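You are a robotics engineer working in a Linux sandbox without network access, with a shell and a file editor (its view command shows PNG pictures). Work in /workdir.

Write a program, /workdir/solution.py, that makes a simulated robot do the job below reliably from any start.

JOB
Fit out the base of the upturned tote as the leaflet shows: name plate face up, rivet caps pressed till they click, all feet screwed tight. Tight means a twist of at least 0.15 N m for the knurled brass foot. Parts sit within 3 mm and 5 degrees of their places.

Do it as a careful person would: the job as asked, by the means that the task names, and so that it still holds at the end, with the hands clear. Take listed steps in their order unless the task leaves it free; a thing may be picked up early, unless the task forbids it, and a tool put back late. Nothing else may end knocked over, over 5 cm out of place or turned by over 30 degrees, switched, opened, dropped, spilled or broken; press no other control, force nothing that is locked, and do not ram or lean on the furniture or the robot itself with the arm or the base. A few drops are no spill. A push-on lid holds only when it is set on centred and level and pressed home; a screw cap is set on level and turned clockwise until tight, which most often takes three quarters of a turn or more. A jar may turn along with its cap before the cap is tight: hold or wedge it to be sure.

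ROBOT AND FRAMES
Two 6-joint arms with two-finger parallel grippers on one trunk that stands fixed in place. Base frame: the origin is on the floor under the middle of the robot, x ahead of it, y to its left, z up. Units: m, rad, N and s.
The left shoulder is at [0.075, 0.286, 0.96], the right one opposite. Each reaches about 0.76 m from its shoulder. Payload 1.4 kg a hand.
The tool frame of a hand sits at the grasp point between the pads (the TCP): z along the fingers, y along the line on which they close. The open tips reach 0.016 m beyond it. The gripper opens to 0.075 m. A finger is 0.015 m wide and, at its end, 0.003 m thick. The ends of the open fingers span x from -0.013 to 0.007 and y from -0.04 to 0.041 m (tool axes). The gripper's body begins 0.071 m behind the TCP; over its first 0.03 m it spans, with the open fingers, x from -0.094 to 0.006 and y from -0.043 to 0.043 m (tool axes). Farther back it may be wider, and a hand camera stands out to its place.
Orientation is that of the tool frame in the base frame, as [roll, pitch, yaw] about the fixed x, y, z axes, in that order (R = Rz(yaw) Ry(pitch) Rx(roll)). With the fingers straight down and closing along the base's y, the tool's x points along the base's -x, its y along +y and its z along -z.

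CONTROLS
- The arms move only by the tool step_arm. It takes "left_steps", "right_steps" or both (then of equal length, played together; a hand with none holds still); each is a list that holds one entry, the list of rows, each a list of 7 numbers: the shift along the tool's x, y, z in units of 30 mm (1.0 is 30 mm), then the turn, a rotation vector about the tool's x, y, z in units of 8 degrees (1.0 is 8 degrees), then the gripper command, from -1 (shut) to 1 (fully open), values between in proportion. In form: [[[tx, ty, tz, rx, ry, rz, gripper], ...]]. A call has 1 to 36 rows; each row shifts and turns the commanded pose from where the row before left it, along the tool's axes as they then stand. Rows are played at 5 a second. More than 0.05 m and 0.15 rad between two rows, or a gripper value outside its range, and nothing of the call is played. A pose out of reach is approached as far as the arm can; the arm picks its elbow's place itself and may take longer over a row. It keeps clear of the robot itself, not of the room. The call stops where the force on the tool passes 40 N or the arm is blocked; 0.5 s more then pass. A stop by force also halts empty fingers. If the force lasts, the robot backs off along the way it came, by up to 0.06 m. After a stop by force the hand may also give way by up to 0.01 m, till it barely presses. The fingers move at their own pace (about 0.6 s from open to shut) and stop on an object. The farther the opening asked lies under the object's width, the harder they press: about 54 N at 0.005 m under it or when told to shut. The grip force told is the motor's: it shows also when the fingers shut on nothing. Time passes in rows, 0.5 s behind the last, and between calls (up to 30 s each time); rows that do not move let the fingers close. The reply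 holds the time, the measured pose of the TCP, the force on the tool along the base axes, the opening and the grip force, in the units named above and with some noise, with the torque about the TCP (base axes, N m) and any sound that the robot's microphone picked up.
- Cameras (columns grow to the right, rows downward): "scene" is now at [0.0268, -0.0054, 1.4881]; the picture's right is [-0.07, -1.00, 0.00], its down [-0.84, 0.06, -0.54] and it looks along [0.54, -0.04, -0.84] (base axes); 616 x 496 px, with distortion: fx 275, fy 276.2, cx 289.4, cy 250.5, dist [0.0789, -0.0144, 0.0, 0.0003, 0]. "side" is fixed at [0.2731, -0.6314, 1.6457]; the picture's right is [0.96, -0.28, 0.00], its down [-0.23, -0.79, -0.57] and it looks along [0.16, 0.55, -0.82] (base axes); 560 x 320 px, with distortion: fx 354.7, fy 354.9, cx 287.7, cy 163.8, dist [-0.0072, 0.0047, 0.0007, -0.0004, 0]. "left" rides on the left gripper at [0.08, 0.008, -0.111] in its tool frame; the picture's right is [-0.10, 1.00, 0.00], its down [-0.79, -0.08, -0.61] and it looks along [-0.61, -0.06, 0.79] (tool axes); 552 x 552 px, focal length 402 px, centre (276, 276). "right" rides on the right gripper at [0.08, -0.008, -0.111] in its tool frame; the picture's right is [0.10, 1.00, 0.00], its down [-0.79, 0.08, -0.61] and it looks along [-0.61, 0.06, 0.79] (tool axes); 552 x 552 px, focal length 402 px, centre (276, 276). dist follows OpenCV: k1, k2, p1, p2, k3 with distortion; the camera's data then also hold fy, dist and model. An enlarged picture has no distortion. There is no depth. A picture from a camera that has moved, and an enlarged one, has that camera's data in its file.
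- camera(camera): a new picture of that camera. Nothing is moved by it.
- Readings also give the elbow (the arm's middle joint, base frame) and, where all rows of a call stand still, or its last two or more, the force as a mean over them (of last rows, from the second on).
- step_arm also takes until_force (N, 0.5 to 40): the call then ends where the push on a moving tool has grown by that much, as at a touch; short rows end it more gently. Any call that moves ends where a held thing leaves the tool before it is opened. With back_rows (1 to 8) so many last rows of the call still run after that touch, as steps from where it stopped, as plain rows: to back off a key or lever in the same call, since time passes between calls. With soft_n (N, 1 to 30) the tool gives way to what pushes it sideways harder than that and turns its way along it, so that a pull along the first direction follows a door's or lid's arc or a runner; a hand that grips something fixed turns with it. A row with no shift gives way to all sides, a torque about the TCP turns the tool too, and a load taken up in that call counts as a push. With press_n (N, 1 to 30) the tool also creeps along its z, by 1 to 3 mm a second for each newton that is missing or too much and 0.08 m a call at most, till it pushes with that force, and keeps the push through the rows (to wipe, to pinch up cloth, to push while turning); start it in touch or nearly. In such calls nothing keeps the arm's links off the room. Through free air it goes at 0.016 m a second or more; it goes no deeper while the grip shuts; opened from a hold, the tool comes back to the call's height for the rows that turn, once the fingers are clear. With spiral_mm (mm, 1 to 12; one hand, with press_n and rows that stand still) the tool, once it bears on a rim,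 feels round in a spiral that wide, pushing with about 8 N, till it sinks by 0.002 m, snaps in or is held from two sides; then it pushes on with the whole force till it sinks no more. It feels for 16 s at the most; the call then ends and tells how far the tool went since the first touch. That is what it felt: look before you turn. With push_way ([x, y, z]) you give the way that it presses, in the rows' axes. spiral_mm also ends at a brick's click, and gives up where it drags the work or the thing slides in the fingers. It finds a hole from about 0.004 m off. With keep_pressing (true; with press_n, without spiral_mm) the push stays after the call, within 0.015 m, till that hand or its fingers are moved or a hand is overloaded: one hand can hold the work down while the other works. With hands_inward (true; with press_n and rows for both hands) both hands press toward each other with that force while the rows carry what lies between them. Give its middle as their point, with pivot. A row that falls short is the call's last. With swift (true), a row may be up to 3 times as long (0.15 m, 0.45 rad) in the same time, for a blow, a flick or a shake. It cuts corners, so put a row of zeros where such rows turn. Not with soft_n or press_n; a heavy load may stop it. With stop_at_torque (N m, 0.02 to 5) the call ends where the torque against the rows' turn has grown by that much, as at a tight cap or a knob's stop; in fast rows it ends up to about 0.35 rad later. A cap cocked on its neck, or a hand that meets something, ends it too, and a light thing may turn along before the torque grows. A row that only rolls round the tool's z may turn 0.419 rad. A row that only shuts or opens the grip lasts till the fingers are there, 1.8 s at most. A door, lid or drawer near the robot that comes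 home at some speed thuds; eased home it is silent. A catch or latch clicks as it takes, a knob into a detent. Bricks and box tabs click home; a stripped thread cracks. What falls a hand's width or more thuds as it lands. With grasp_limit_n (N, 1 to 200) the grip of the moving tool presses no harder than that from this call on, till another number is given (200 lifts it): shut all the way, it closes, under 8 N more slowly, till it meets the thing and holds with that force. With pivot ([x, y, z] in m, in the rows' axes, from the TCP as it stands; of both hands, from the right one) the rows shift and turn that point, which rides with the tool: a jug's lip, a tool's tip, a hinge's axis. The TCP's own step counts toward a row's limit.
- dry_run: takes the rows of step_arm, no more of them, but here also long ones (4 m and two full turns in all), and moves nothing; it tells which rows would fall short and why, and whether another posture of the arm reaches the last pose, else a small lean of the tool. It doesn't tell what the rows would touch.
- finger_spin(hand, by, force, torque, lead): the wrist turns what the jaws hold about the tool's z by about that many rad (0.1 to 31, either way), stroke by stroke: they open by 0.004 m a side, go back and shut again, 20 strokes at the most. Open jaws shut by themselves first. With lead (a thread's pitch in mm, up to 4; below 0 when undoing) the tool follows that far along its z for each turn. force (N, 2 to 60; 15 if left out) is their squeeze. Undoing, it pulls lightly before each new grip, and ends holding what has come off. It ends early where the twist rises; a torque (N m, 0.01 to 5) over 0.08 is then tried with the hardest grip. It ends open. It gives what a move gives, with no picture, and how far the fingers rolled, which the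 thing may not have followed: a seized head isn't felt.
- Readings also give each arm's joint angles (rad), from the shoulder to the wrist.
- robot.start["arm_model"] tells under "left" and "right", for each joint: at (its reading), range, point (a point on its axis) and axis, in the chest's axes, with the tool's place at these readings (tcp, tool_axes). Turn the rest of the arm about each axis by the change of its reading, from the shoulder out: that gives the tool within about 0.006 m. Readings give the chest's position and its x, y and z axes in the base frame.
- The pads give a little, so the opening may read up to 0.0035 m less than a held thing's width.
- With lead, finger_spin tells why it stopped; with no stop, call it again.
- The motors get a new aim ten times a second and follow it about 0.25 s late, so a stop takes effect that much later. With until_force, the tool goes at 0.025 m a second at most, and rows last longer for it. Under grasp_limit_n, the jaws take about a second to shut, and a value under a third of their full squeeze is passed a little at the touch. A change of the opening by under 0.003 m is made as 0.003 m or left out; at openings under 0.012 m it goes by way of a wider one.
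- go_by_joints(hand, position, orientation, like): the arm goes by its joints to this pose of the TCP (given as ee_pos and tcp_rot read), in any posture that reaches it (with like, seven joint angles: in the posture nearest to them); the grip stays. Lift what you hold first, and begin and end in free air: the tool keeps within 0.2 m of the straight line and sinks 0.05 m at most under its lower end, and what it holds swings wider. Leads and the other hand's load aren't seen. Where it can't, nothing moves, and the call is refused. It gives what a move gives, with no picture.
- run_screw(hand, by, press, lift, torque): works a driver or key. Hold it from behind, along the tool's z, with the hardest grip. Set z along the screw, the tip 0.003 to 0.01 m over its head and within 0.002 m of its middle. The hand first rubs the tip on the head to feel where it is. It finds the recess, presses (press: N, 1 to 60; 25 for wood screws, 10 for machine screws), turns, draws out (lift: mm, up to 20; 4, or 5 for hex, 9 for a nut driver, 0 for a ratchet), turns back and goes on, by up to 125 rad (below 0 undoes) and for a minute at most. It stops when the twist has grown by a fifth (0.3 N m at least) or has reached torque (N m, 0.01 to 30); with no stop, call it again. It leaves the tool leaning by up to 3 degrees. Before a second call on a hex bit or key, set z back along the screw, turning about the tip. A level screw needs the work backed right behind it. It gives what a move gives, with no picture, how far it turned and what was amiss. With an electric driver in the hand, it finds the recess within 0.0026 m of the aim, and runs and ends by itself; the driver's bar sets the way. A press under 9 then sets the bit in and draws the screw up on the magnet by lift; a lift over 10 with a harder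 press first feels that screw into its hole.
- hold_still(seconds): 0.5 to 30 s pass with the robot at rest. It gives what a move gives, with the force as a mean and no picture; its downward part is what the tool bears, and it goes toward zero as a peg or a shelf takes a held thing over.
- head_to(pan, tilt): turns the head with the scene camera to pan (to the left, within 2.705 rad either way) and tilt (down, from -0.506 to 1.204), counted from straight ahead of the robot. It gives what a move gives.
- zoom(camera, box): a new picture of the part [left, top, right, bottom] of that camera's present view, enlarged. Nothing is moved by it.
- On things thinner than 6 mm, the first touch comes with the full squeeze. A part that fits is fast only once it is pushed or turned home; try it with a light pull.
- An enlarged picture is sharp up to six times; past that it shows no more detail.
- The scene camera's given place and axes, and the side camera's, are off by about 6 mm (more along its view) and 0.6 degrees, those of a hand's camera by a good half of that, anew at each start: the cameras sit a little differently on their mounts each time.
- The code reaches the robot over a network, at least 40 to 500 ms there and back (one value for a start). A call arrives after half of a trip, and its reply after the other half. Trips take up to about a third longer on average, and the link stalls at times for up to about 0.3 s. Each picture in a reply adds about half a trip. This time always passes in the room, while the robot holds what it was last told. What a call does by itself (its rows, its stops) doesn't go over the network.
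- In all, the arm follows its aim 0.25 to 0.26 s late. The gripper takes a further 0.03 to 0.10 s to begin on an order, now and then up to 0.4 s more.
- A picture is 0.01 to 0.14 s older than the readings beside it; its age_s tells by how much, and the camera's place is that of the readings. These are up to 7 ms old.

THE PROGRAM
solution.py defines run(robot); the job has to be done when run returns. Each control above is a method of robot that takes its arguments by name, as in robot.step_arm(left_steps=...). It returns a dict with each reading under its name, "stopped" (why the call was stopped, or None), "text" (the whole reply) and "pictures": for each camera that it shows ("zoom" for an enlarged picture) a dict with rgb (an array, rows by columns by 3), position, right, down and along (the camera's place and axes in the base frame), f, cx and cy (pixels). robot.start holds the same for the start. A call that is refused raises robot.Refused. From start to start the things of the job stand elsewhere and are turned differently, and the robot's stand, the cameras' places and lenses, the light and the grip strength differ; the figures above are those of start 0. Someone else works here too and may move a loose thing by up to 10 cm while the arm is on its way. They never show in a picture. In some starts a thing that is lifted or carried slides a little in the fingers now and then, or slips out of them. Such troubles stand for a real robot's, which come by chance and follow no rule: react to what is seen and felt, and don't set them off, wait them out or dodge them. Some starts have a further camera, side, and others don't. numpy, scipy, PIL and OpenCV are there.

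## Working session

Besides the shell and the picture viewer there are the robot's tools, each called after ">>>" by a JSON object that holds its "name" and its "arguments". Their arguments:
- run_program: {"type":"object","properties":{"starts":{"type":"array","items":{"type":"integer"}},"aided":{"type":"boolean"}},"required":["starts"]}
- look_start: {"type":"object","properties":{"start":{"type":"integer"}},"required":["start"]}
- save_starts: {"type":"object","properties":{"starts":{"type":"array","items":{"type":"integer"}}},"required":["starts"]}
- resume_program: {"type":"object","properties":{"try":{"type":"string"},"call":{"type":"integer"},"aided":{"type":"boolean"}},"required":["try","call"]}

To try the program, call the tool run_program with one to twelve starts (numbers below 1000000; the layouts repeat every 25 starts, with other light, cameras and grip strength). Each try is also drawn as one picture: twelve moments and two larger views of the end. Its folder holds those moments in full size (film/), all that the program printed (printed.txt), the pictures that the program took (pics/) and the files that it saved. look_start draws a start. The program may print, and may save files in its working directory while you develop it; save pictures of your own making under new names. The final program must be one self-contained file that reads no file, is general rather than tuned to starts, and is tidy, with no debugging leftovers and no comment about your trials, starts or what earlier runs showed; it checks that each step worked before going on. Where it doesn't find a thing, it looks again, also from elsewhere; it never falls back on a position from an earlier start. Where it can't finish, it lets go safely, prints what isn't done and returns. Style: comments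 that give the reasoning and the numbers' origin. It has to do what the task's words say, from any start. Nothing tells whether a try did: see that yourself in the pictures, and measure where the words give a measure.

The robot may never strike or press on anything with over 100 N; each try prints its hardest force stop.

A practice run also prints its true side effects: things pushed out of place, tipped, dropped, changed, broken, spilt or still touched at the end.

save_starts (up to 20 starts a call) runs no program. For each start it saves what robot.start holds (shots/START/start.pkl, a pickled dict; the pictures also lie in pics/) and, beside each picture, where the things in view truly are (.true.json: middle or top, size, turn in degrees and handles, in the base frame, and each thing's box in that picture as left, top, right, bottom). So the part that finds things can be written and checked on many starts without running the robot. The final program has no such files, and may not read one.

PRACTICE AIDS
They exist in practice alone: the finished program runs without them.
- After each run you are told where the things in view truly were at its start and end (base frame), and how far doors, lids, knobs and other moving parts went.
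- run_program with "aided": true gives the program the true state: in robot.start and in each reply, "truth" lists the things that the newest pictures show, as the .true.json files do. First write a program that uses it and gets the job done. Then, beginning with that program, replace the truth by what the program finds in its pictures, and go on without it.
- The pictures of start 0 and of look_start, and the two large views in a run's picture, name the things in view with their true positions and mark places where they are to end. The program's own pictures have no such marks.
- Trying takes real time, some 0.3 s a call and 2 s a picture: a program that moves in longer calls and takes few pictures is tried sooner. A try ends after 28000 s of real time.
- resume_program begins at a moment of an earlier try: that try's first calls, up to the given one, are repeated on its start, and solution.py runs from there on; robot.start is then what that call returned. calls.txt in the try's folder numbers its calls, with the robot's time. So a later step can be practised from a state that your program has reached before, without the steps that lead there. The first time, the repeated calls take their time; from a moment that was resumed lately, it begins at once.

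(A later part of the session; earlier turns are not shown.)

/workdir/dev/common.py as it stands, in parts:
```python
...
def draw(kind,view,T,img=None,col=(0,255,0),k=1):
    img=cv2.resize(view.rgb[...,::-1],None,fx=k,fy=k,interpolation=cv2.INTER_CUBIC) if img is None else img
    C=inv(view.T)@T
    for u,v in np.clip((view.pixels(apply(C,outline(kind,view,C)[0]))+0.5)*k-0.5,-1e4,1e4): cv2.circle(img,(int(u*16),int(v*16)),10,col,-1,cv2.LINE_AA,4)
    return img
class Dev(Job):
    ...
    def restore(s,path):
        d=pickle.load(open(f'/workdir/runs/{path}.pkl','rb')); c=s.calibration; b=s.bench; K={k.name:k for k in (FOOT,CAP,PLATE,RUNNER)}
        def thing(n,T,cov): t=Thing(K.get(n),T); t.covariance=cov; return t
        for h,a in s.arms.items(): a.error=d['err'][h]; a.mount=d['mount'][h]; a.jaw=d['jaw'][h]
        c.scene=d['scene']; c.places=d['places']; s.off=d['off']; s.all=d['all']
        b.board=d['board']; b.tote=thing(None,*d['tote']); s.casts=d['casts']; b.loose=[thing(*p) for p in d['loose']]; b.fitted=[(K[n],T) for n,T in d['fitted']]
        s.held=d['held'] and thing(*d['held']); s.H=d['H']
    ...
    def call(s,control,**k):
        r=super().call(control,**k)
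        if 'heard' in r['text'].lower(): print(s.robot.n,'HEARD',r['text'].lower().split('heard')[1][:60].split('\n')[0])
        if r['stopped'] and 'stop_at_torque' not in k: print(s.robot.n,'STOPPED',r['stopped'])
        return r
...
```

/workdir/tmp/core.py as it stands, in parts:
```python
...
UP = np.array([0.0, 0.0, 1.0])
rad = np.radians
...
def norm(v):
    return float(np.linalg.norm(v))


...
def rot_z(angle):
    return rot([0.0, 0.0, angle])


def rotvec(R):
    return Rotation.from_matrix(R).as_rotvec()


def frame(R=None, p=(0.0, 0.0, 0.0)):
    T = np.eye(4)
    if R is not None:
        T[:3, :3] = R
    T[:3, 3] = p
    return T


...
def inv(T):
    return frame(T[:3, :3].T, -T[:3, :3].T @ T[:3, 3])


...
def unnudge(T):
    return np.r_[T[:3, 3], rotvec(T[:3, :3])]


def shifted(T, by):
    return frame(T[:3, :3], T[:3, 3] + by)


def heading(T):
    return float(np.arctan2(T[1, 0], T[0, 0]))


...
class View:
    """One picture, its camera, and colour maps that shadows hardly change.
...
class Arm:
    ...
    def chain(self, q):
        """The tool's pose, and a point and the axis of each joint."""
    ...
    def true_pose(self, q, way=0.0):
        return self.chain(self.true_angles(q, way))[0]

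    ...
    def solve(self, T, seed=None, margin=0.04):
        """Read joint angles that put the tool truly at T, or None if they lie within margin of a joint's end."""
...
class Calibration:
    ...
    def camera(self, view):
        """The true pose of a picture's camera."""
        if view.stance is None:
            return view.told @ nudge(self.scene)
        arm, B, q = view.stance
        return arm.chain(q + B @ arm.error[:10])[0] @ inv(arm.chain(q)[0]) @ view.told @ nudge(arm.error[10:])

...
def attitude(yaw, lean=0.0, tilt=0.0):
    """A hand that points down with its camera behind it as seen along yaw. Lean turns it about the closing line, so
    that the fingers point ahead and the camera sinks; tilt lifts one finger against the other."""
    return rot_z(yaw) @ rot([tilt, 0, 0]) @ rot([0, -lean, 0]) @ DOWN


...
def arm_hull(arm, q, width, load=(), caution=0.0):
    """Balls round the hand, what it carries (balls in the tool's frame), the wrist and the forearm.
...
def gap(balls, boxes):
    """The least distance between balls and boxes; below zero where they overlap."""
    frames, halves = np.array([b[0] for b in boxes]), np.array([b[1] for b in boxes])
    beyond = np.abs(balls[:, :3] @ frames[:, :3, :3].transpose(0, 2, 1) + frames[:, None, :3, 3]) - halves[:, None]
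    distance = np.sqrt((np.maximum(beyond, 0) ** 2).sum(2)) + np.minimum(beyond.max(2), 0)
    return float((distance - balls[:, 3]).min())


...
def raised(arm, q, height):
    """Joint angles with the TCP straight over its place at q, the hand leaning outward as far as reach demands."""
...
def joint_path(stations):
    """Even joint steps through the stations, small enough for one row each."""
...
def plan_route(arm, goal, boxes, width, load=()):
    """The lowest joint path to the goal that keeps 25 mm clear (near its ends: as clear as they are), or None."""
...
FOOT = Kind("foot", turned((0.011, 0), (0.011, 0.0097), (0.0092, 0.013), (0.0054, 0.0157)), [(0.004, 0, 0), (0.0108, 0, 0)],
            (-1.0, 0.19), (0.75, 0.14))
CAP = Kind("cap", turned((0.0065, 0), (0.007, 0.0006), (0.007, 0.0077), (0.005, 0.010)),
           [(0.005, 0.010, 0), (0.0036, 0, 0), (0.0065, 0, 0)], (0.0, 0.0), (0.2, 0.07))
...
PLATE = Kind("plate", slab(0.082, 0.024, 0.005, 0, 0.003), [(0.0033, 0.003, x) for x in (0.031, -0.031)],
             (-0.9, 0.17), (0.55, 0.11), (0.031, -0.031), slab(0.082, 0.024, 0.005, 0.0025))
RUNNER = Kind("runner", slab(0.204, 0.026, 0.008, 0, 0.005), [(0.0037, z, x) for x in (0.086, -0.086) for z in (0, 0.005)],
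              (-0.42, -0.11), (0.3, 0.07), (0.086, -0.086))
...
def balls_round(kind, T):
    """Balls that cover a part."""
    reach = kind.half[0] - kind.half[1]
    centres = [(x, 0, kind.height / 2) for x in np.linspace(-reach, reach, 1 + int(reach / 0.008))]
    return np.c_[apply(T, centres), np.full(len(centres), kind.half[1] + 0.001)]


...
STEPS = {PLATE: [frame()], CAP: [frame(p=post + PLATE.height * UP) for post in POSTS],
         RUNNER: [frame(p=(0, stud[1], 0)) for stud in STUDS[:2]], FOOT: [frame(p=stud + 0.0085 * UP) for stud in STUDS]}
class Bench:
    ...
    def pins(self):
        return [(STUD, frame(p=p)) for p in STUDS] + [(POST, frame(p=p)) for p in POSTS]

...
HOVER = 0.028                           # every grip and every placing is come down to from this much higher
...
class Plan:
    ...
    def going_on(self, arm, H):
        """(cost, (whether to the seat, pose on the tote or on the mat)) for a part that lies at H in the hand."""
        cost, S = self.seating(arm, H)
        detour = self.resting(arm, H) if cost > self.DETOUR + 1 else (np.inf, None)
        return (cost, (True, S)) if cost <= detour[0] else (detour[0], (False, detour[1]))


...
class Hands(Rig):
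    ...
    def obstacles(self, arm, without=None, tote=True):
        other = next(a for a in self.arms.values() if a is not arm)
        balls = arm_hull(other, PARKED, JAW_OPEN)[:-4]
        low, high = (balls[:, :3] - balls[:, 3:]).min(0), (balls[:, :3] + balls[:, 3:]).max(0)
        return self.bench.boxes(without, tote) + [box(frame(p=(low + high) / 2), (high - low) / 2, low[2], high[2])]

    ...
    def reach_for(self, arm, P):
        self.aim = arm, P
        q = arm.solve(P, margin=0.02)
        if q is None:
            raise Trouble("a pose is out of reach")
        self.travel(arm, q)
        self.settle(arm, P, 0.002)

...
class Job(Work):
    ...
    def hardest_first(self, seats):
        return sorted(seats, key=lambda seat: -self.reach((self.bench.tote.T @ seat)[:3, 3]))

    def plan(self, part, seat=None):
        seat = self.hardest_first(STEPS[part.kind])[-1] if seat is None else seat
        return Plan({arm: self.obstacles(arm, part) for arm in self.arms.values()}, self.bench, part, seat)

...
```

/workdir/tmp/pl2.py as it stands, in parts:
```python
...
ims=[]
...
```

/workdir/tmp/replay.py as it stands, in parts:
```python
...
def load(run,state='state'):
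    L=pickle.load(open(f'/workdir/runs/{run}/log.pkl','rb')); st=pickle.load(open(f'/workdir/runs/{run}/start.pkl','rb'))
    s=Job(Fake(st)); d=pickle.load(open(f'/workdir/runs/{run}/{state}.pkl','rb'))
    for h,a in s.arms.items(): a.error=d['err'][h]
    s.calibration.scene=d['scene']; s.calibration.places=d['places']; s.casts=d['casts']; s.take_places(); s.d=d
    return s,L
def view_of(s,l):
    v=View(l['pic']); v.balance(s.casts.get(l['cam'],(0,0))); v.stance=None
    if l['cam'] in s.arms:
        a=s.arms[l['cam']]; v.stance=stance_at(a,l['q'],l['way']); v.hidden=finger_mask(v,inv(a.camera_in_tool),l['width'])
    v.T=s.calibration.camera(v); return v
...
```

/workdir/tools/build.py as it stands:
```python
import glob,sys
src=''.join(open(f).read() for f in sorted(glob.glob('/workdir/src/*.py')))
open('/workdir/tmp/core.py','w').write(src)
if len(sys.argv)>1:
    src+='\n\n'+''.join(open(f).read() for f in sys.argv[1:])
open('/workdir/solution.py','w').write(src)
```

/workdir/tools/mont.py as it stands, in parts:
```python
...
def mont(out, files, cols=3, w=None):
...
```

```bash
cd /workdir && cat > tmp/ins1.py <<'EOF'
import sys; sys.path.insert(0,'tmp')
from replay import *
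sys.path.insert(0,'tools'); from mont import mont
exec(open('dev/common.py').read().split('class Dev')[0])
run=sys.argv[1]; kind={k.name:k for k in (FOOT,CAP,PLATE,RUNNER)}[sys.argv[2]]; ns=list(map(int,sys.argv[3:]))
s,L=load(run); ims=[]
for i,l in enumerate(L):
    if l['n'] in ns:
        v=view_of(s,l); nx=L[i+1]
        tool=v.T@l['M']; H=nx['H'] if nx['H'] is not None else l['H']
        k=1 if l['box'] is not None else 2
        img=None
        for kk,at in s.bench.pins(): img=draw(kk,v,nx['tote']@at,img,(255,0,0),k=k)
        if H is not None: img=draw(kind,v,tool@H,img,k=k)
        print(l['n'],l['box'] is not None,'tool',tool[:3,3],'tote',nx['tote'][:3,3],np.degrees(rotvec(nx['tote'][:3,:3]@rot_z(-heading(nx['tote'])))),'H',None if H is None else H[:3,3]*1000)
        ims.append(img)
mont('tmp/m.jpg',ims,3,520)
EOF
python3 tmp/ins1.py 033_start7 cap 208 209 211 212 219 220
```

```text
208 False tool [ 0.4628 -0.0605  0.9041] tote [ 0.4313 -0.0688  0.8732] [ 0.1266  0.1792 -0.0002] H [-0.7124  0.1086 16.8195]
209 True tool [ 0.4629 -0.0605  0.9042] tote [ 0.4313 -0.0688  0.8732] [ 0.1266  0.1792 -0.0002] H [-0.7428  0.1247 16.8419]
211 False tool [ 0.4624 -0.0599  0.8991] tote [ 0.4309 -0.0684  0.8727] [ 0.2693  0.2153 -0.0004] H [-0.7428  0.1247 16.8419]
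212 True tool [ 0.4624 -0.0599  0.899 ] tote [ 0.4309 -0.0684  0.8727] [ 0.2693  0.2153 -0.0004] H [-0.7795  0.1887 16.8876]
219 False tool [ 0.4628 -0.0609  0.8988] tote [ 0.4312 -0.0693  0.8728] [ 0.3539  0.2486 -0.0006] H [-0.7793  0.1867 16.8891]
220 True tool [ 0.4628 -0.0609  0.8989] tote [ 0.4312 -0.0693  0.8728] [ 0.3539  0.2486 -0.0006] H [ 1.198   0.0194 13.9799]
```

View /workdir/tmp/m.jpg

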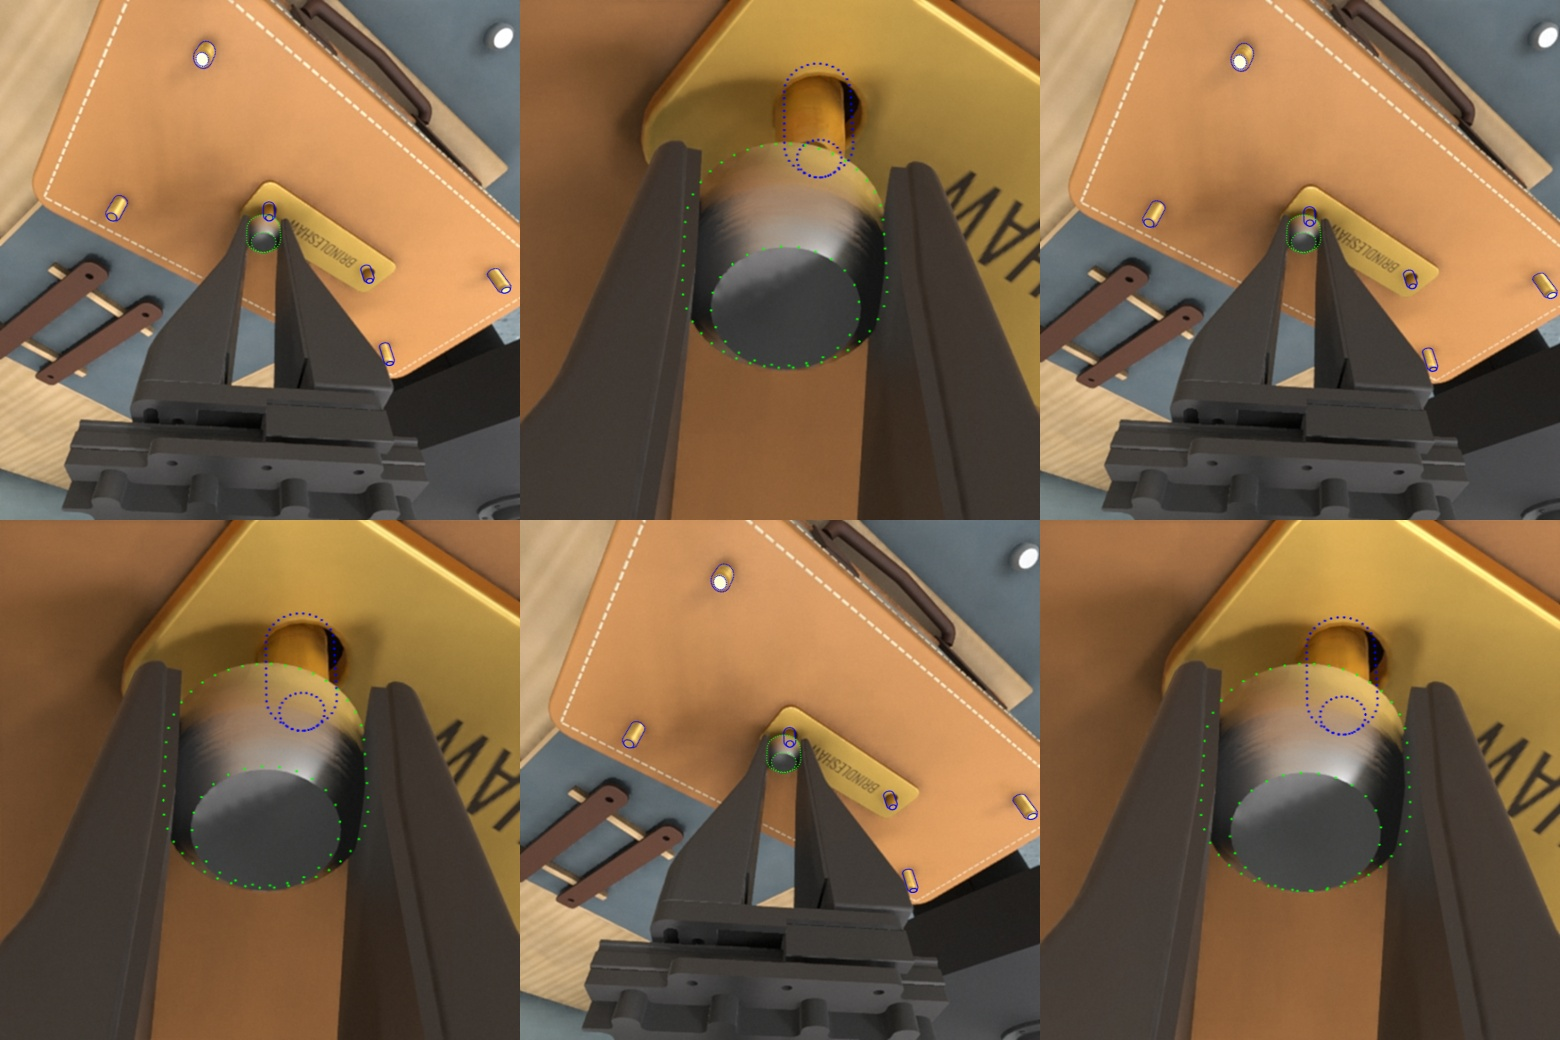

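```bash
cd /workdir && cat > tmp/ins2.py <<'EOF'
import sys; sys.path.insert(0,'tmp')
from replay import *
run=sys.argv[1]; s,L=load(run)
for i,l in enumerate(L[:-1]):
    if l['cam'] in s.arms and int(sys.argv[2])<=l['n']<=int(sys.argv[3]):
        a=s.arms[l['cam']]; v=View(l['pic']); ch=a.chain(l['q'])[0]
        told=v.told@inv(a.mount)
        vv=view_of(s,l); tool=vv.T@l['M']; nx=L[i+1]; H=nx['H']
        print(l['n'],l['box'] is not None,'told-chain',(told[:3,3]-ch[:3,3])*1000,np.degrees(rotvec(told[:3,:3]@ch[:3,:3].T)),'part',None if H is None else (inv(nx['tote'])@tool@H)[:3,3]*1000, 'age',l['pic'].get('age_s'))
EOF
python3 tmp/ins2.py 033_start7 176 240; python3 -c "
import pickle
L=pickle.load(open('/workdir/runs/033_start7/log.pkl','rb')); print({k:v for k,v in L[60]['pic'].items() if k!='rgb'})"
```

```text
176 False told-chain [0.356 0.442 0.61 ] [ 0.06   0.002 -0.01 ] part None age 0.019
180 True told-chain [-0.901 -0.486  0.21 ] [-0.004 -0.019 -0.099] part None age 0.045
183 True told-chain [-1.259 -0.138  0.026] [-0.007  0.05  -0.075] part None age 0.036
188 True told-chain [-1.61  -0.263 -0.217] [-0.02   0.142 -0.025] part [  89.74   181.857 -123.067] age 0.027
193 True told-chain [-0.983 -0.704  0.135] [-0.045  0.005 -0.082] part [ 92.398 181.198 -94.937] age 0.025
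200 False told-chain [-0.773  3.081  0.057] [-0.056  0.033  0.031] part [-30.196  -1.244  31.149] age 0.024
201 True told-chain [-0.891  3.068  0.06 ] [-0.063  0.042  0.03 ] part [-30.178  -1.135  31.067] age 0.025
208 False told-chain [-0.228  2.542  0.245] [-0.053 -0.027 -0.02 ] part [-31.836  -3.14   14.173] age 0.024
209 True told-chain [-0.219  2.544  0.341] [-0.051 -0.033 -0.018] part [-31.82   -3.158  14.247] age 0.035
211 False told-chain [-0.575  2.619 -0.367] [-0.053  0.054 -0.018] part [-31.803  -3.463   9.632] age 0.03
212 True told-chain [-0.601  2.6   -0.462] [-0.064  0.068 -0.021] part [-31.691  -3.449   9.494] age 0.051
216 False told-chain [-0.548  3.233  0.032] [0.02  0.02  0.082] part [-31.691  -3.176  11.6  ] age 0.024
217 True told-chain [-0.545  3.237 -0.068] [0.02  0.02  0.079] part [-31.696  -3.18   11.499] age 0.045
219 False told-chain [0.138 1.489 0.067] [ 0.001  0.057 -0.193] part [-31.826  -3.343   9.16 ] age 0.05
220 True told-chain [0.152 1.468 0.198] [ 0.046  0.046 -0.186] part [-33.01   -1.664  12.165] age 0.038
229 False told-chain [-0.475  2.29   0.689] [ 0.005  0.011 -0.002] part [-31.818  -2.253  12.833] age 0.035
230 True told-chain [-0.479  2.289  0.691] [ 0.005  0.013 -0.001] part [-31.841  -2.211  12.877] age 0.023
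233 False told-chain [-0.037  2.324  0.24 ] [ 0.003 -0.013 -0.018] part [-31.245  -2.886  12.764] age 0.035
234 True told-chain [-0.219  2.437  0.537] [ 0.01  -0.022 -0.018] part [-31.117  -3.033  13.094] age 0.023
236 False told-chain [-0.411  2.743  0.79 ] [-0.002 -0.029 -0.027] part [-31.145  -3.079  12.453] age 0.038
237 True told-chain [-0.414  2.739  0.789] [-0.004 -0.027 -0.027] part [-31.113  -3.106  12.407] age 0.049
{'position': array([ 0.5262, -0.1054,  1.0121]), 'right': array([-0.6222, -0.7826, -0.0219]), 'down': array([-0.6203,  0.4757,  0.6236]), 'along': array([-0.4776,  0.4016, -0.7814]), 'f': 2411.0, 'cx': 258.0, 'cy': 438.0, 'age_s': 0.038}
```

```bash
cd /workdir && cat > dev/t17.py <<'EOF'
def run(robot):
    s=Dev(robot); s.restore('033_start7/plate0'); a=s.arms['right']; s.working=a
    print('mount',unnudge(a.mount))
    def chk(tag):
        r=s.robot.camera(camera='right'); v=View(r['pictures']['right'])
        print(tag,'told-read',(unnudge(inv(a.read@a.mount)@v.told)*1000).round(2),'read-chain',((a.read-a.chain(a.q)[0])[:3,3]*1000).round(2),'q',a.q,[k for k in r if k not in('text','pictures','truth')][:3])
    chk('start')
    P=a.tool
    for yaw in (0,40,80,-40,-80):
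        s.reach_for(a,frame(attitude(rad(yaw)),(0.46,-0.06,0.95))); chk(yaw); chk(yaw)
        s.call('hold_still',seconds=0.5); chk('held')
    print(s.robot.camera(camera='right')['text'])
EOF
python3 tools/build.py dev/common.py dev/t17.py
```

```text
(no output)
```

>>> {"name": "resume_program", "arguments": {"try": "033_start7", "call": 176, "aided": true}}

```text
start 7: the program crashed; ended at 359 s after 2 calls; force stops 0; side effects: none; picture: runs/034_start7/film.png
truly, at the start (base frame, m): upturned tote bag middle [0.431, -0.071, 0.818], turned -169.0 degrees; leather runner middle [0.406, 0.237, 0.759], turned -94.0 degrees; leather runner middle [0.472, 0.233, 0.759], turned -94.0 degrees; brass name plate middle [0.434, -0.266, 0.758], turned -94.0 degrees; rivet cap middle [0.4, -0.202, 0.754], turned -107.0 degrees; rivet cap middle [0.378, -0.265, 0.754], turned 1.0 degrees; knurled brass foot middle [0.534, 0.239, 0.757], turned -89.0 degrees; knurled brass foot middle [0.246, 0.026, 0.757], turned -91.0 degrees; knurled brass foot middle [0.485, -0.334, 0.757], turned 18.0 degrees; knurled brass foot middle [0.342, -0.246, 0.757], turned 112.0 degrees; tote job board middle [0.377, -0.016, 0.748], turned -94.0 degrees
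truly, at the end (base frame, m): upturned tote bag middle [0.431, -0.071, 0.818], turned -169.0 degrees; leather runner middle [0.406, 0.237, 0.759], turned -94.0 degrees; leather runner middle [0.472, 0.233, 0.759], turned -94.0 degrees; brass name plate middle [0.43, -0.072, 0.875], turned 11.0 degrees; rivet cap middle [0.4, -0.202, 0.754], turned -107.0 degrees; rivet cap middle [0.378, -0.265, 0.754], turned 1.0 degrees; knurled brass foot middle [0.534, 0.239, 0.757], turned -89.0 degrees; knurled brass foot middle [0.246, 0.026, 0.757], turned -91.0 degrees; knurled brass foot middle [0.485, -0.334, 0.757], turned 18.0 degrees; knurled brass foot middle [0.342, -0.246, 0.757], turned 112.0 degrees; tote job board middle [0.377, -0.016, 0.748], turned -94.0 degrees; tote leaflet middle [0.754, -0.087, 0.873], turned -96.0 degrees
mount [ 0.0808 -0.0066 -0.1115 -0.5337 -0.4838  1.4154]
start told-read [-0.24  0.43  0.31 -0.38  0.54  0.31] read-chain [ 0.35 -0.3  -0.27] q [0.55  0.771 0.99  1.288 1.613 0.271] ['stopped', 'taken']
Traceback (most recent call last):
  File "solution.py", line 2215, in run
    s.reach_for(a,frame(attitude(rad(yaw)),(0.46,-0.06,0.95))); chk(yaw); chk(yaw)
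    ~~~~~~~~~~~^^^^^^^^^^^^^^^^^^^^^^^^^^^^^^^^^^^^^^^^^^^^^^^
  File "solution.py", line 1306, in reach_for
    raise Trouble("a pose is out of reach")
<run_path>.Trouble: a pose is out of reach
```

```bash
cd /workdir && sed -i 's/frame(attitude(rad(yaw)),(0.46,-0.06,0.95))/frame(attitude(rad(yaw),0.1),(0.44,-0.08,0.915))/' dev/t17.py && sed -i 's/for yaw in (0,40,80,-40,-80)/for yaw in (0,40,80,120,-40)/' dev/t17.py && python3 tools/build.py dev/common.py dev/t17.py
```

```text
(no output)
```

>>> {"name": "resume_program", "arguments": {"try": "033_start7", "call": 176, "aided": true}}

```text
start 7: the program ran to its end; ended at 387 s after 35 calls; force stops 0; side effects: none; picture: runs/035_start7/film.png
truly, at the start (base frame, m): upturned tote bag middle [0.431, -0.071, 0.818], turned -169.0 degrees; leather runner middle [0.406, 0.237, 0.759], turned -94.0 degrees; leather runner middle [0.472, 0.233, 0.759], turned -94.0 degrees; brass name plate middle [0.434, -0.266, 0.758], turned -94.0 degrees; rivet cap middle [0.4, -0.202, 0.754], turned -107.0 degrees; rivet cap middle [0.378, -0.265, 0.754], turned 1.0 degrees; knurled brass foot middle [0.534, 0.239, 0.757], turned -89.0 degrees; knurled brass foot middle [0.246, 0.026, 0.757], turned -91.0 degrees; knurled brass foot middle [0.485, -0.334, 0.757], turned 18.0 degrees; knurled brass foot middle [0.342, -0.246, 0.757], turned 112.0 degrees; tote job board middle [0.377, -0.016, 0.748], turned -94.0 degrees
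truly, at the end (base frame, m): upturned tote bag middle [0.431, -0.071, 0.818], turned -169.0 degrees; leather runner middle [0.406, 0.237, 0.759], turned -94.0 degrees; leather runner middle [0.472, 0.233, 0.759], turned -94.0 degrees; brass name plate middle [0.43, -0.072, 0.875], turned 11.0 degrees; rivet cap middle [0.4, -0.202, 0.754], turned -107.0 degrees; rivet cap middle [0.378, -0.265, 0.754], turned 1.0 degrees; knurled brass foot middle [0.534, 0.239, 0.757], turned -89.0 degrees; knurled brass foot middle [0.246, 0.026, 0.757], turned -91.0 degrees; knurled brass foot middle [0.485, -0.334, 0.757], turned 18.0 degrees; knurled brass foot middle [0.342, -0.246, 0.757], turned 112.0 degrees; tote job board middle [0.377, -0.016, 0.748], turned -94.0 degrees; tote leaflet middle [0.754, -0.087, 0.873], turned -96.0 degrees
mount [ 0.0808 -0.0066 -0.1115 -0.5337 -0.4838  1.4154]
start told-read [ 0.02  0.35  0.23 -0.42  0.72 -0.14] read-chain [ 0.45 -0.3  -0.17] q [0.55  0.771 0.99  1.288 1.613 0.271] ['stopped', 'taken']
0 told-read [-0.24  0.67  0.    0.74 -0.82 -0.09] read-chain [-0.03  0.    0.31] q [0.508 0.763 1.004 1.265 1.625 0.426] ['stopped', 'taken']
0 told-read [-0.23  0.6  -0.07  0.2  -1.02 -0.37] read-chain [-0.03  0.    0.31] q [0.508 0.763 1.004 1.265 1.625 0.426] ['stopped', 'taken']
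held told-read [-0.35  0.51  0.14 -0.   -0.28  0.28] read-chain [-0.03  0.    0.51] q [0.508 0.763 1.004 1.265 1.625 0.426] ['stopped', 'taken']
40 told-read [-0.35  0.86  0.61  0.37 -0.29  0.69] read-chain [-0.45 -0.2  -0.09] q [ 0.553  0.77   0.993  1.251  1.559 -0.234] ['stopped', 'taken']
40 told-read [-0.35  0.86  0.61  0.43 -0.34  0.71] read-chain [-0.45 -0.2  -0.09] q [ 0.553  0.77   0.993  1.251  1.559 -0.234] ['stopped', 'taken']
held told-read [-0.29  0.92  0.67  0.58 -0.24  0.76] read-chain [-0.45 -0.3  -0.19] q [ 0.553  0.77   0.993  1.251  1.559 -0.234] ['stopped', 'taken']
80 told-read [-0.69  1.55  1.13  0.76 -0.2   0.32] read-chain [-0.04  0.15  0.59] q [ 0.586  0.747  1.031  1.281  1.499 -0.895] ['stopped', 'taken']
80 told-read [-0.69  1.55  1.13  0.62 -0.25  0.27] read-chain [-0.04  0.15  0.59] q [ 0.586  0.747  1.031  1.281  1.499 -0.895] ['stopped', 'taken']
held told-read [-0.59  1.41  1.13  0.55 -0.29  0.06] read-chain [-0.    0.21 -0.16] q [ 0.586  0.745  1.031  1.281  1.499 -0.895] ['stopped', 'taken']
120 told-read [-1.71  1.08  1.36  0.2   1.47  1.49] read-chain [ 0.03 -0.18  0.06] q [ 0.607  0.679  1.148  1.283  1.482 -1.569] ['stopped', 'taken']
120 told-read [-1.64  0.96  1.38  0.13  1.41  1.84] read-chain [ 0.03 -0.18  0.06] q [ 0.607  0.679  1.148  1.283  1.482 -1.569] ['stopped', 'taken']
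held told-read [-1.62  1.28  1.39  0.24 -0.09  0.69] read-chain [-0.2  -0.1  -0.14] q [ 0.606  0.679  1.148  1.283  1.482 -1.569] ['stopped', 'taken']
-40 told-read [-0.47 -0.25 -0.3   0.76 -1.59  0.49] read-chain [-0.15  0.36  0.6 ] q [0.478 0.705 1.101 1.272 1.667 1.096] ['stopped', 'taken']
-40 told-read [-0.45 -0.44  0.22  0.56 -1.49  0.79] read-chain [-0.15  0.36  0.6 ] q [0.478 0.705 1.101 1.272 1.667 1.096] ['stopped', 'taken']
held told-read [-0.6  -0.27 -0.32  0.5  -1.48  0.81] read-chain [0.27 0.47 0.7 ] q [0.478 0.705 1.103 1.271 1.667 1.096] ['stopped', 'taken']
taken
```

```bash
cd /workdir && cat > tmp/ins3.py <<'EOF'
import sys; sys.path.insert(0,'tmp')
from replay import *
for run in sys.argv[1:]:
    s,L=load(run)
    for h,a in s.arms.items():
        D=[(a.chain(l['q'])[0],View(dict(l['pic'],rgb=np.zeros((4,4,3),np.uint8))).told) for l in L if l['cam']==h]
        A=np.vstack([np.c_[c[:3,:3],np.eye(3)] for c,t in D]); y=np.concatenate([t[:3,3]-c[:3,3] for c,t in D])
        x=np.linalg.lstsq(A,y,rcond=None)[0]; x0=np.linalg.lstsq(A[:,:3],y,rcond=None)[0]
        r=np.array([rotvec((c@a.mount)[:3,:3].T@t[:3,:3]) for c,t in D])
        print(run,h,len(D),'m,d',x*1000,'res',(A@x-y).std()*1000,'| rigid',x0*1000,(A[:,:3]@x0-y).std()*1000,'| mount',a.mount[:3,3]*1000,'rot sd',np.degrees(r.std(0)),np.degrees(r.mean(0)))
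EOF
python3 tmp/ins3.py 033_start7 033_start6 029_start0 029_start4 029_start9 029_start10
```

```text
033_start7 left 44 m,d [  80.       8.104 -111.789   -0.679   -0.827   -1.525] res 0.3110001833253838 | rigid [  80.668    7.492 -110.487] 0.5176747768151851 | mount [  81.271    7.569 -110.147] rot sd [0.045 0.057 0.079] [-0.021 -0.009  0.047]
033_start7 right 245 m,d [  80.062   -7.8   -110.357   -0.534    0.885    1.339] res 0.3059147291822872 | rigid [  79.547   -7.453 -111.626] 0.5993546834851923 | mount [  80.819   -6.606 -111.47 ] rot sd [0.055 0.068 0.056] [ 0.017 -0.026  0.047]
033_start6 left 43 m,d [  80.371    7.827 -110.848   -0.645   -0.145   -0.651] res 0.3344301750000983 | rigid [  80.481    7.322 -110.26 ] 0.4168272790568834 | mount [  81.084    7.218 -110.295] rot sd [0.048 0.068 0.06 ] [-0.008 -0.004  0.049]
033_start6 right 53 m,d [  80.502   -7.86  -111.339    0.033    0.899    0.341] res 0.3174787879198207 | rigid [  80.41    -7.726 -111.621] 0.5154447060424757 | mount [  80.312   -6.95  -111.341] rot sd [0.059 0.063 0.058] [0.04  0.057 0.058]
029_start0 left 20 m,d [  80.42     7.863 -110.982   -0.019    0.482   -0.95 ] res 0.21488100256073914 | rigid [  80.865    8.184 -110.214] 0.349602740720903 | mount [  80.781    8.488 -109.824] rot sd [0.072 0.05  0.063] [ 0.008  0.001 -0.063]
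029_start0 right 29 m,d [  80.501   -7.883 -110.782    1.354   -0.173    1.089] res 0.2311587058320551 | rigid [  79.659   -8.376 -111.537] 0.6659307406465055 | mount [  79.213   -7.909 -111.664] rot sd [0.091 0.055 0.072] [ 0.116 -0.014 -0.069]
029_start4 left 14 m,d [  80.561    8.126 -110.707   -0.443   -0.529   -0.567] res 0.22311116109784726 | rigid [  80.861    7.697 -110.179] 0.3205716266238885 | mount [  80.77     7.716 -110.073] rot sd [0.057 0.043 0.046] [0.011 0.019 0.025]
029_start4 right 15 m,d [  78.283   -7.651 -108.09    -0.3      0.837    0.965] res 0.2470993270225819 | rigid [  77.941   -7.135 -108.919] 0.4984093027291675 | mount [  78.886   -6.647 -108.991] rot sd [0.04  0.059 0.05 ] [ 0.023 -0.043  0.021]
029_start9 left 22 m,d [  80.354    7.916 -111.021    0.838   -0.29    -1.138] res 0.19591522379861395 | rigid [  80.241    7.802 -109.742] 0.40261232646207384 | mount [  79.768    7.57  -109.793] rot sd [0.044 0.047 0.047] [ 0.038 -0.063 -0.05 ]
029_start9 right 31 m,d [  80.429   -7.675 -110.859   -0.899   -1.388    1.104] res 0.2440341392698211 | rigid [  80.81    -8.327 -112.304] 0.5542486184325547 | mount [  81.129   -8.843 -112.095] rot sd [0.053 0.038 0.068] [-0.036 -0.027 -0.025]
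029_start10 left 16 m,d [  78.845    7.699 -108.214    0.728   -0.276   -0.448] res 0.21152006743091453 | rigid [  78.609    7.595 -107.662] 0.41684773332572456 | mount [  77.912    7.791 -107.844] rot sd [0.094 0.035 0.077] [0.035 0.026 0.043]
029_start10 right 26 m,d [  80.406   -7.902 -110.823   -0.494   -1.299    0.812] res 0.21099258572115842 | rigid [  80.423   -8.497 -111.82 ] 0.5158575344813249 | mount [  80.857   -8.809 -111.871] rot sd [0.1   0.064 0.073] [0.023 0.013 0.03 ]
```

```bash
cd /workdir && cat > tmp/rt1.py <<'EOF'
import sys; sys.path.insert(0,'tmp')
from replay import *
s,L=load('033_start6','runner1'); b=restore(s); l=L[-1]; a=s.arms[l['cam']]; a.q=l['q']; print(l['n'],a.hand,a.q,a.true_pose(a.q)[:3,3],a.true_pose(a.q)[:3,:3])
part=min(b.loose,key=lambda p:norm(p.T[:2,3]-(0.285,0.147))); b.loose.remove(part); H=l['H']
seat=s.hardest_first(STEPS[FOOT])[0]
c,(to,S)=s.plan(part,seat).going_on(a,H); P=shifted(b.tote.T@S@inv(H),HOVER*UP); goal=a.solve(P,margin=0.02); print(c,goal,P[:3,3])
boxes=s.obstacles(a); load_=[balls_round(FOOT,H)]
for q in (a.q,goal):
    B=arm_hull(a,q,l['width'],load_); g=[round(gap(B,[x]),3) for x in boxes]; print(min(g),np.argmin(g),len(g))
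for h in (0.8,0.84,0.92,0.95,0.98):
    q=raised(a,a.q,h); B=arm_hull(a,q,l['width'],load_); g=[round(gap(B,[x]),3) for x in boxes]; print(h,q,min(g),np.argmin(g),boxes[np.argmin(g)][1])
EOF
python3 tmp/rt1.py
```

```text
490 left [ 0.791  0.243  2.358  0.463  1.573 -1.656] [0.282 0.148 0.794] [[ 0.766  0.643 -0.003]
 [ 0.643 -0.766  0.006]
 [ 0.001 -0.007 -1.   ]]
0.0005690940771421607 [0.517 0.722 1.021 1.311 1.574 1.508] [0.432 0.052 0.93 ]
0.023 4 27
0.019 9 27
0.8 [ 0.791  0.225  2.35   0.489  1.573 -1.656] 0.025 6 [0.122 0.064 0.088]
0.84 [ 0.791  0.115  2.28   0.668  1.573 -1.656] 0.031 6 [0.122 0.064 0.088]
0.92 [ 0.791 -0.019  2.073  1.008  1.573 -1.656] 0.069 6 [0.122 0.064 0.088]
0.95 [ 0.791 -0.042  1.973  1.13   1.573 -1.656] 0.086 6 [0.122 0.064 0.088]
0.98 [ 0.791 -0.05   1.862  1.25   1.573 -1.656] 0.109 6 [0.122 0.064 0.088]
```

```bash
cd /workdir && cat >> tmp/rt1.py <<'EOF'
print(plan_route(a,goal,boxes,l['width'],load_) is None)
ends=[(a.true_pose(q)[:3,3],gap(arm_hull(a,q,l['width'],load_),boxes)) for q in (a.q,goal)]
for height in (0.92,0.95,0.98,1.01,1.05):
    over=[raised(a,q,height) for q in (a.q,goal)]
    if over[0] is None or over[1] is None: print(height,'none'); continue
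    half=[raised(a,q,(e[2]+height)/2) for q,(e,_) in zip((a.q,goal),ends)]
    path=joint_path([q for q in (a.q,half[0],over[0],over[1],half[1],goal) if q is not None])
    out=[]
    for q in path:
        B=arm_hull(a,q,l['width'],load_); g=[gap(B,[x]) for x in boxes]; out.append((round(min(g)*1000),int(np.argmin(g))))
    print(height,out)
print(np.linalg.inv(boxes[-1][0])[:3,3],boxes[-1][1])
EOF
python3 tmp/rt1.py | tail -7
```

```text
False
0.92 [(23, 4), (24, 6), (23, 6), (26, 6), (30, 6), (37, 6), (42, 0), (48, 0), (54, 6), (61, 6), (69, 6), (68, 6), (67, 6), (66, 6), (65, 6), (65, 6), (65, 6), (66, 6), (65, 6), (64, 6), (62, 6), (60, 6), (58, 6), (55, 6), (53, 6), (50, 6), (48, 6), (46, 6), (45, 6), (44, 17), (41, 10), (37, 10), (34, 10), (32, 10), (31, 10), (32, 10), (36, 10), (33, 9), (26, 9), (21, 9), (19, 9)]
0.95 [(23, 4), (24, 6), (23, 6), (23, 6), (27, 6), (31, 6), (38, 6), (42, 0), (49, 0), (55, 6), (61, 6), (68, 6), (76, 6), (86, 6), (86, 6), (86, 6), (86, 6), (87, 6), (87, 6), (87, 6), (88, 6), (87, 6), (86, 6), (85, 6), (83, 6), (81, 6), (79, 6), (77, 6), (75, 6), (73, 6), (72, 6), (70, 17), (67, 10), (63, 10), (59, 10), (56, 10), (54, 10), (53, 10), (53, 10), (54, 10), (51, 9), (46, 9), (41, 9), (39, 9), (29, 9), (19, 9)]
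0.98 [(23, 4), (24, 6), (22, 6), (23, 6), (26, 6), (31, 6), (37, 6), (44, 0), (50, 0), (57, 6), (62, 6), (68, 6), (76, 6), (86, 6), (97, 6), (109, 6), (109, 6), (110, 6), (110, 6), (110, 6), (111, 6), (111, 6), (110, 6), (109, 6), (108, 6), (106, 6), (104, 6), (102, 6), (100, 6), (98, 6), (96, 6), (94, 6), (91, 10), (87, 10), (84, 10), (81, 10), (79, 10), (77, 10), (77, 10), (78, 10), (77, 9), (73, 9), (70, 9), (69, 9), (63, 9), (56, 9), (50, 9), (44, 9), (36, 9), (27, 9), (19, 9)]
1.01 [(23, 4), (23, 6), (21, 6), (22, 6), (25, 6), (30, 6), (36, 6), (44, 6), (51, 6), (60, 6), (65, 6), (71, 6), (80, 6), (92, 6), (105, 6), (119, 6), (134, 6), (135, 6), (136, 6), (137, 6), (137, 6), (138, 6), (138, 6), (137, 6), (137, 6), (136, 6), (135, 6), (133, 6), (132, 6), (130, 6), (129, 6), (126, 10), (123, 10), (120, 10), (116, 10), (114, 10), (111, 10), (110, 10), (108, 10), (107, 10), (108, 10), (107, 9), (103, 9), (101, 9), (99, 9), (91, 9), (83, 9), (75, 9), (67, 9), (59, 9), (46, 9), (32, 9), (19, 9)]
1.05 [(23, 4), (23, 6), (20, 6), (21, 6), (24, 6), (29, 6), (36, 6), (44, 6), (52, 6), (60, 6), (70, 6), (75, 6), (85, 6), (96, 6), (109, 6), (123, 6), (138, 6), (153, 6), (169, 6), (170, 6), (171, 6), (171, 6), (172, 6), (172, 6), (172, 6), (171, 6), (171, 6), (170, 6), (169, 6), (167, 6), (166, 6), (164, 10), (161, 10), (158, 10), (156, 10), (153, 10), (151, 10), (148, 10), (147, 10), (146, 10), (145, 10), (145, 10), (145, 10), (144, 9), (142, 9), (140, 9), (139, 9), (119, 9), (99, 9), (79, 9), (59, 9), (39, 9), (19, 9)]
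[ 0.197 -0.413  1.146] [0.116 0.076 0.152]
```

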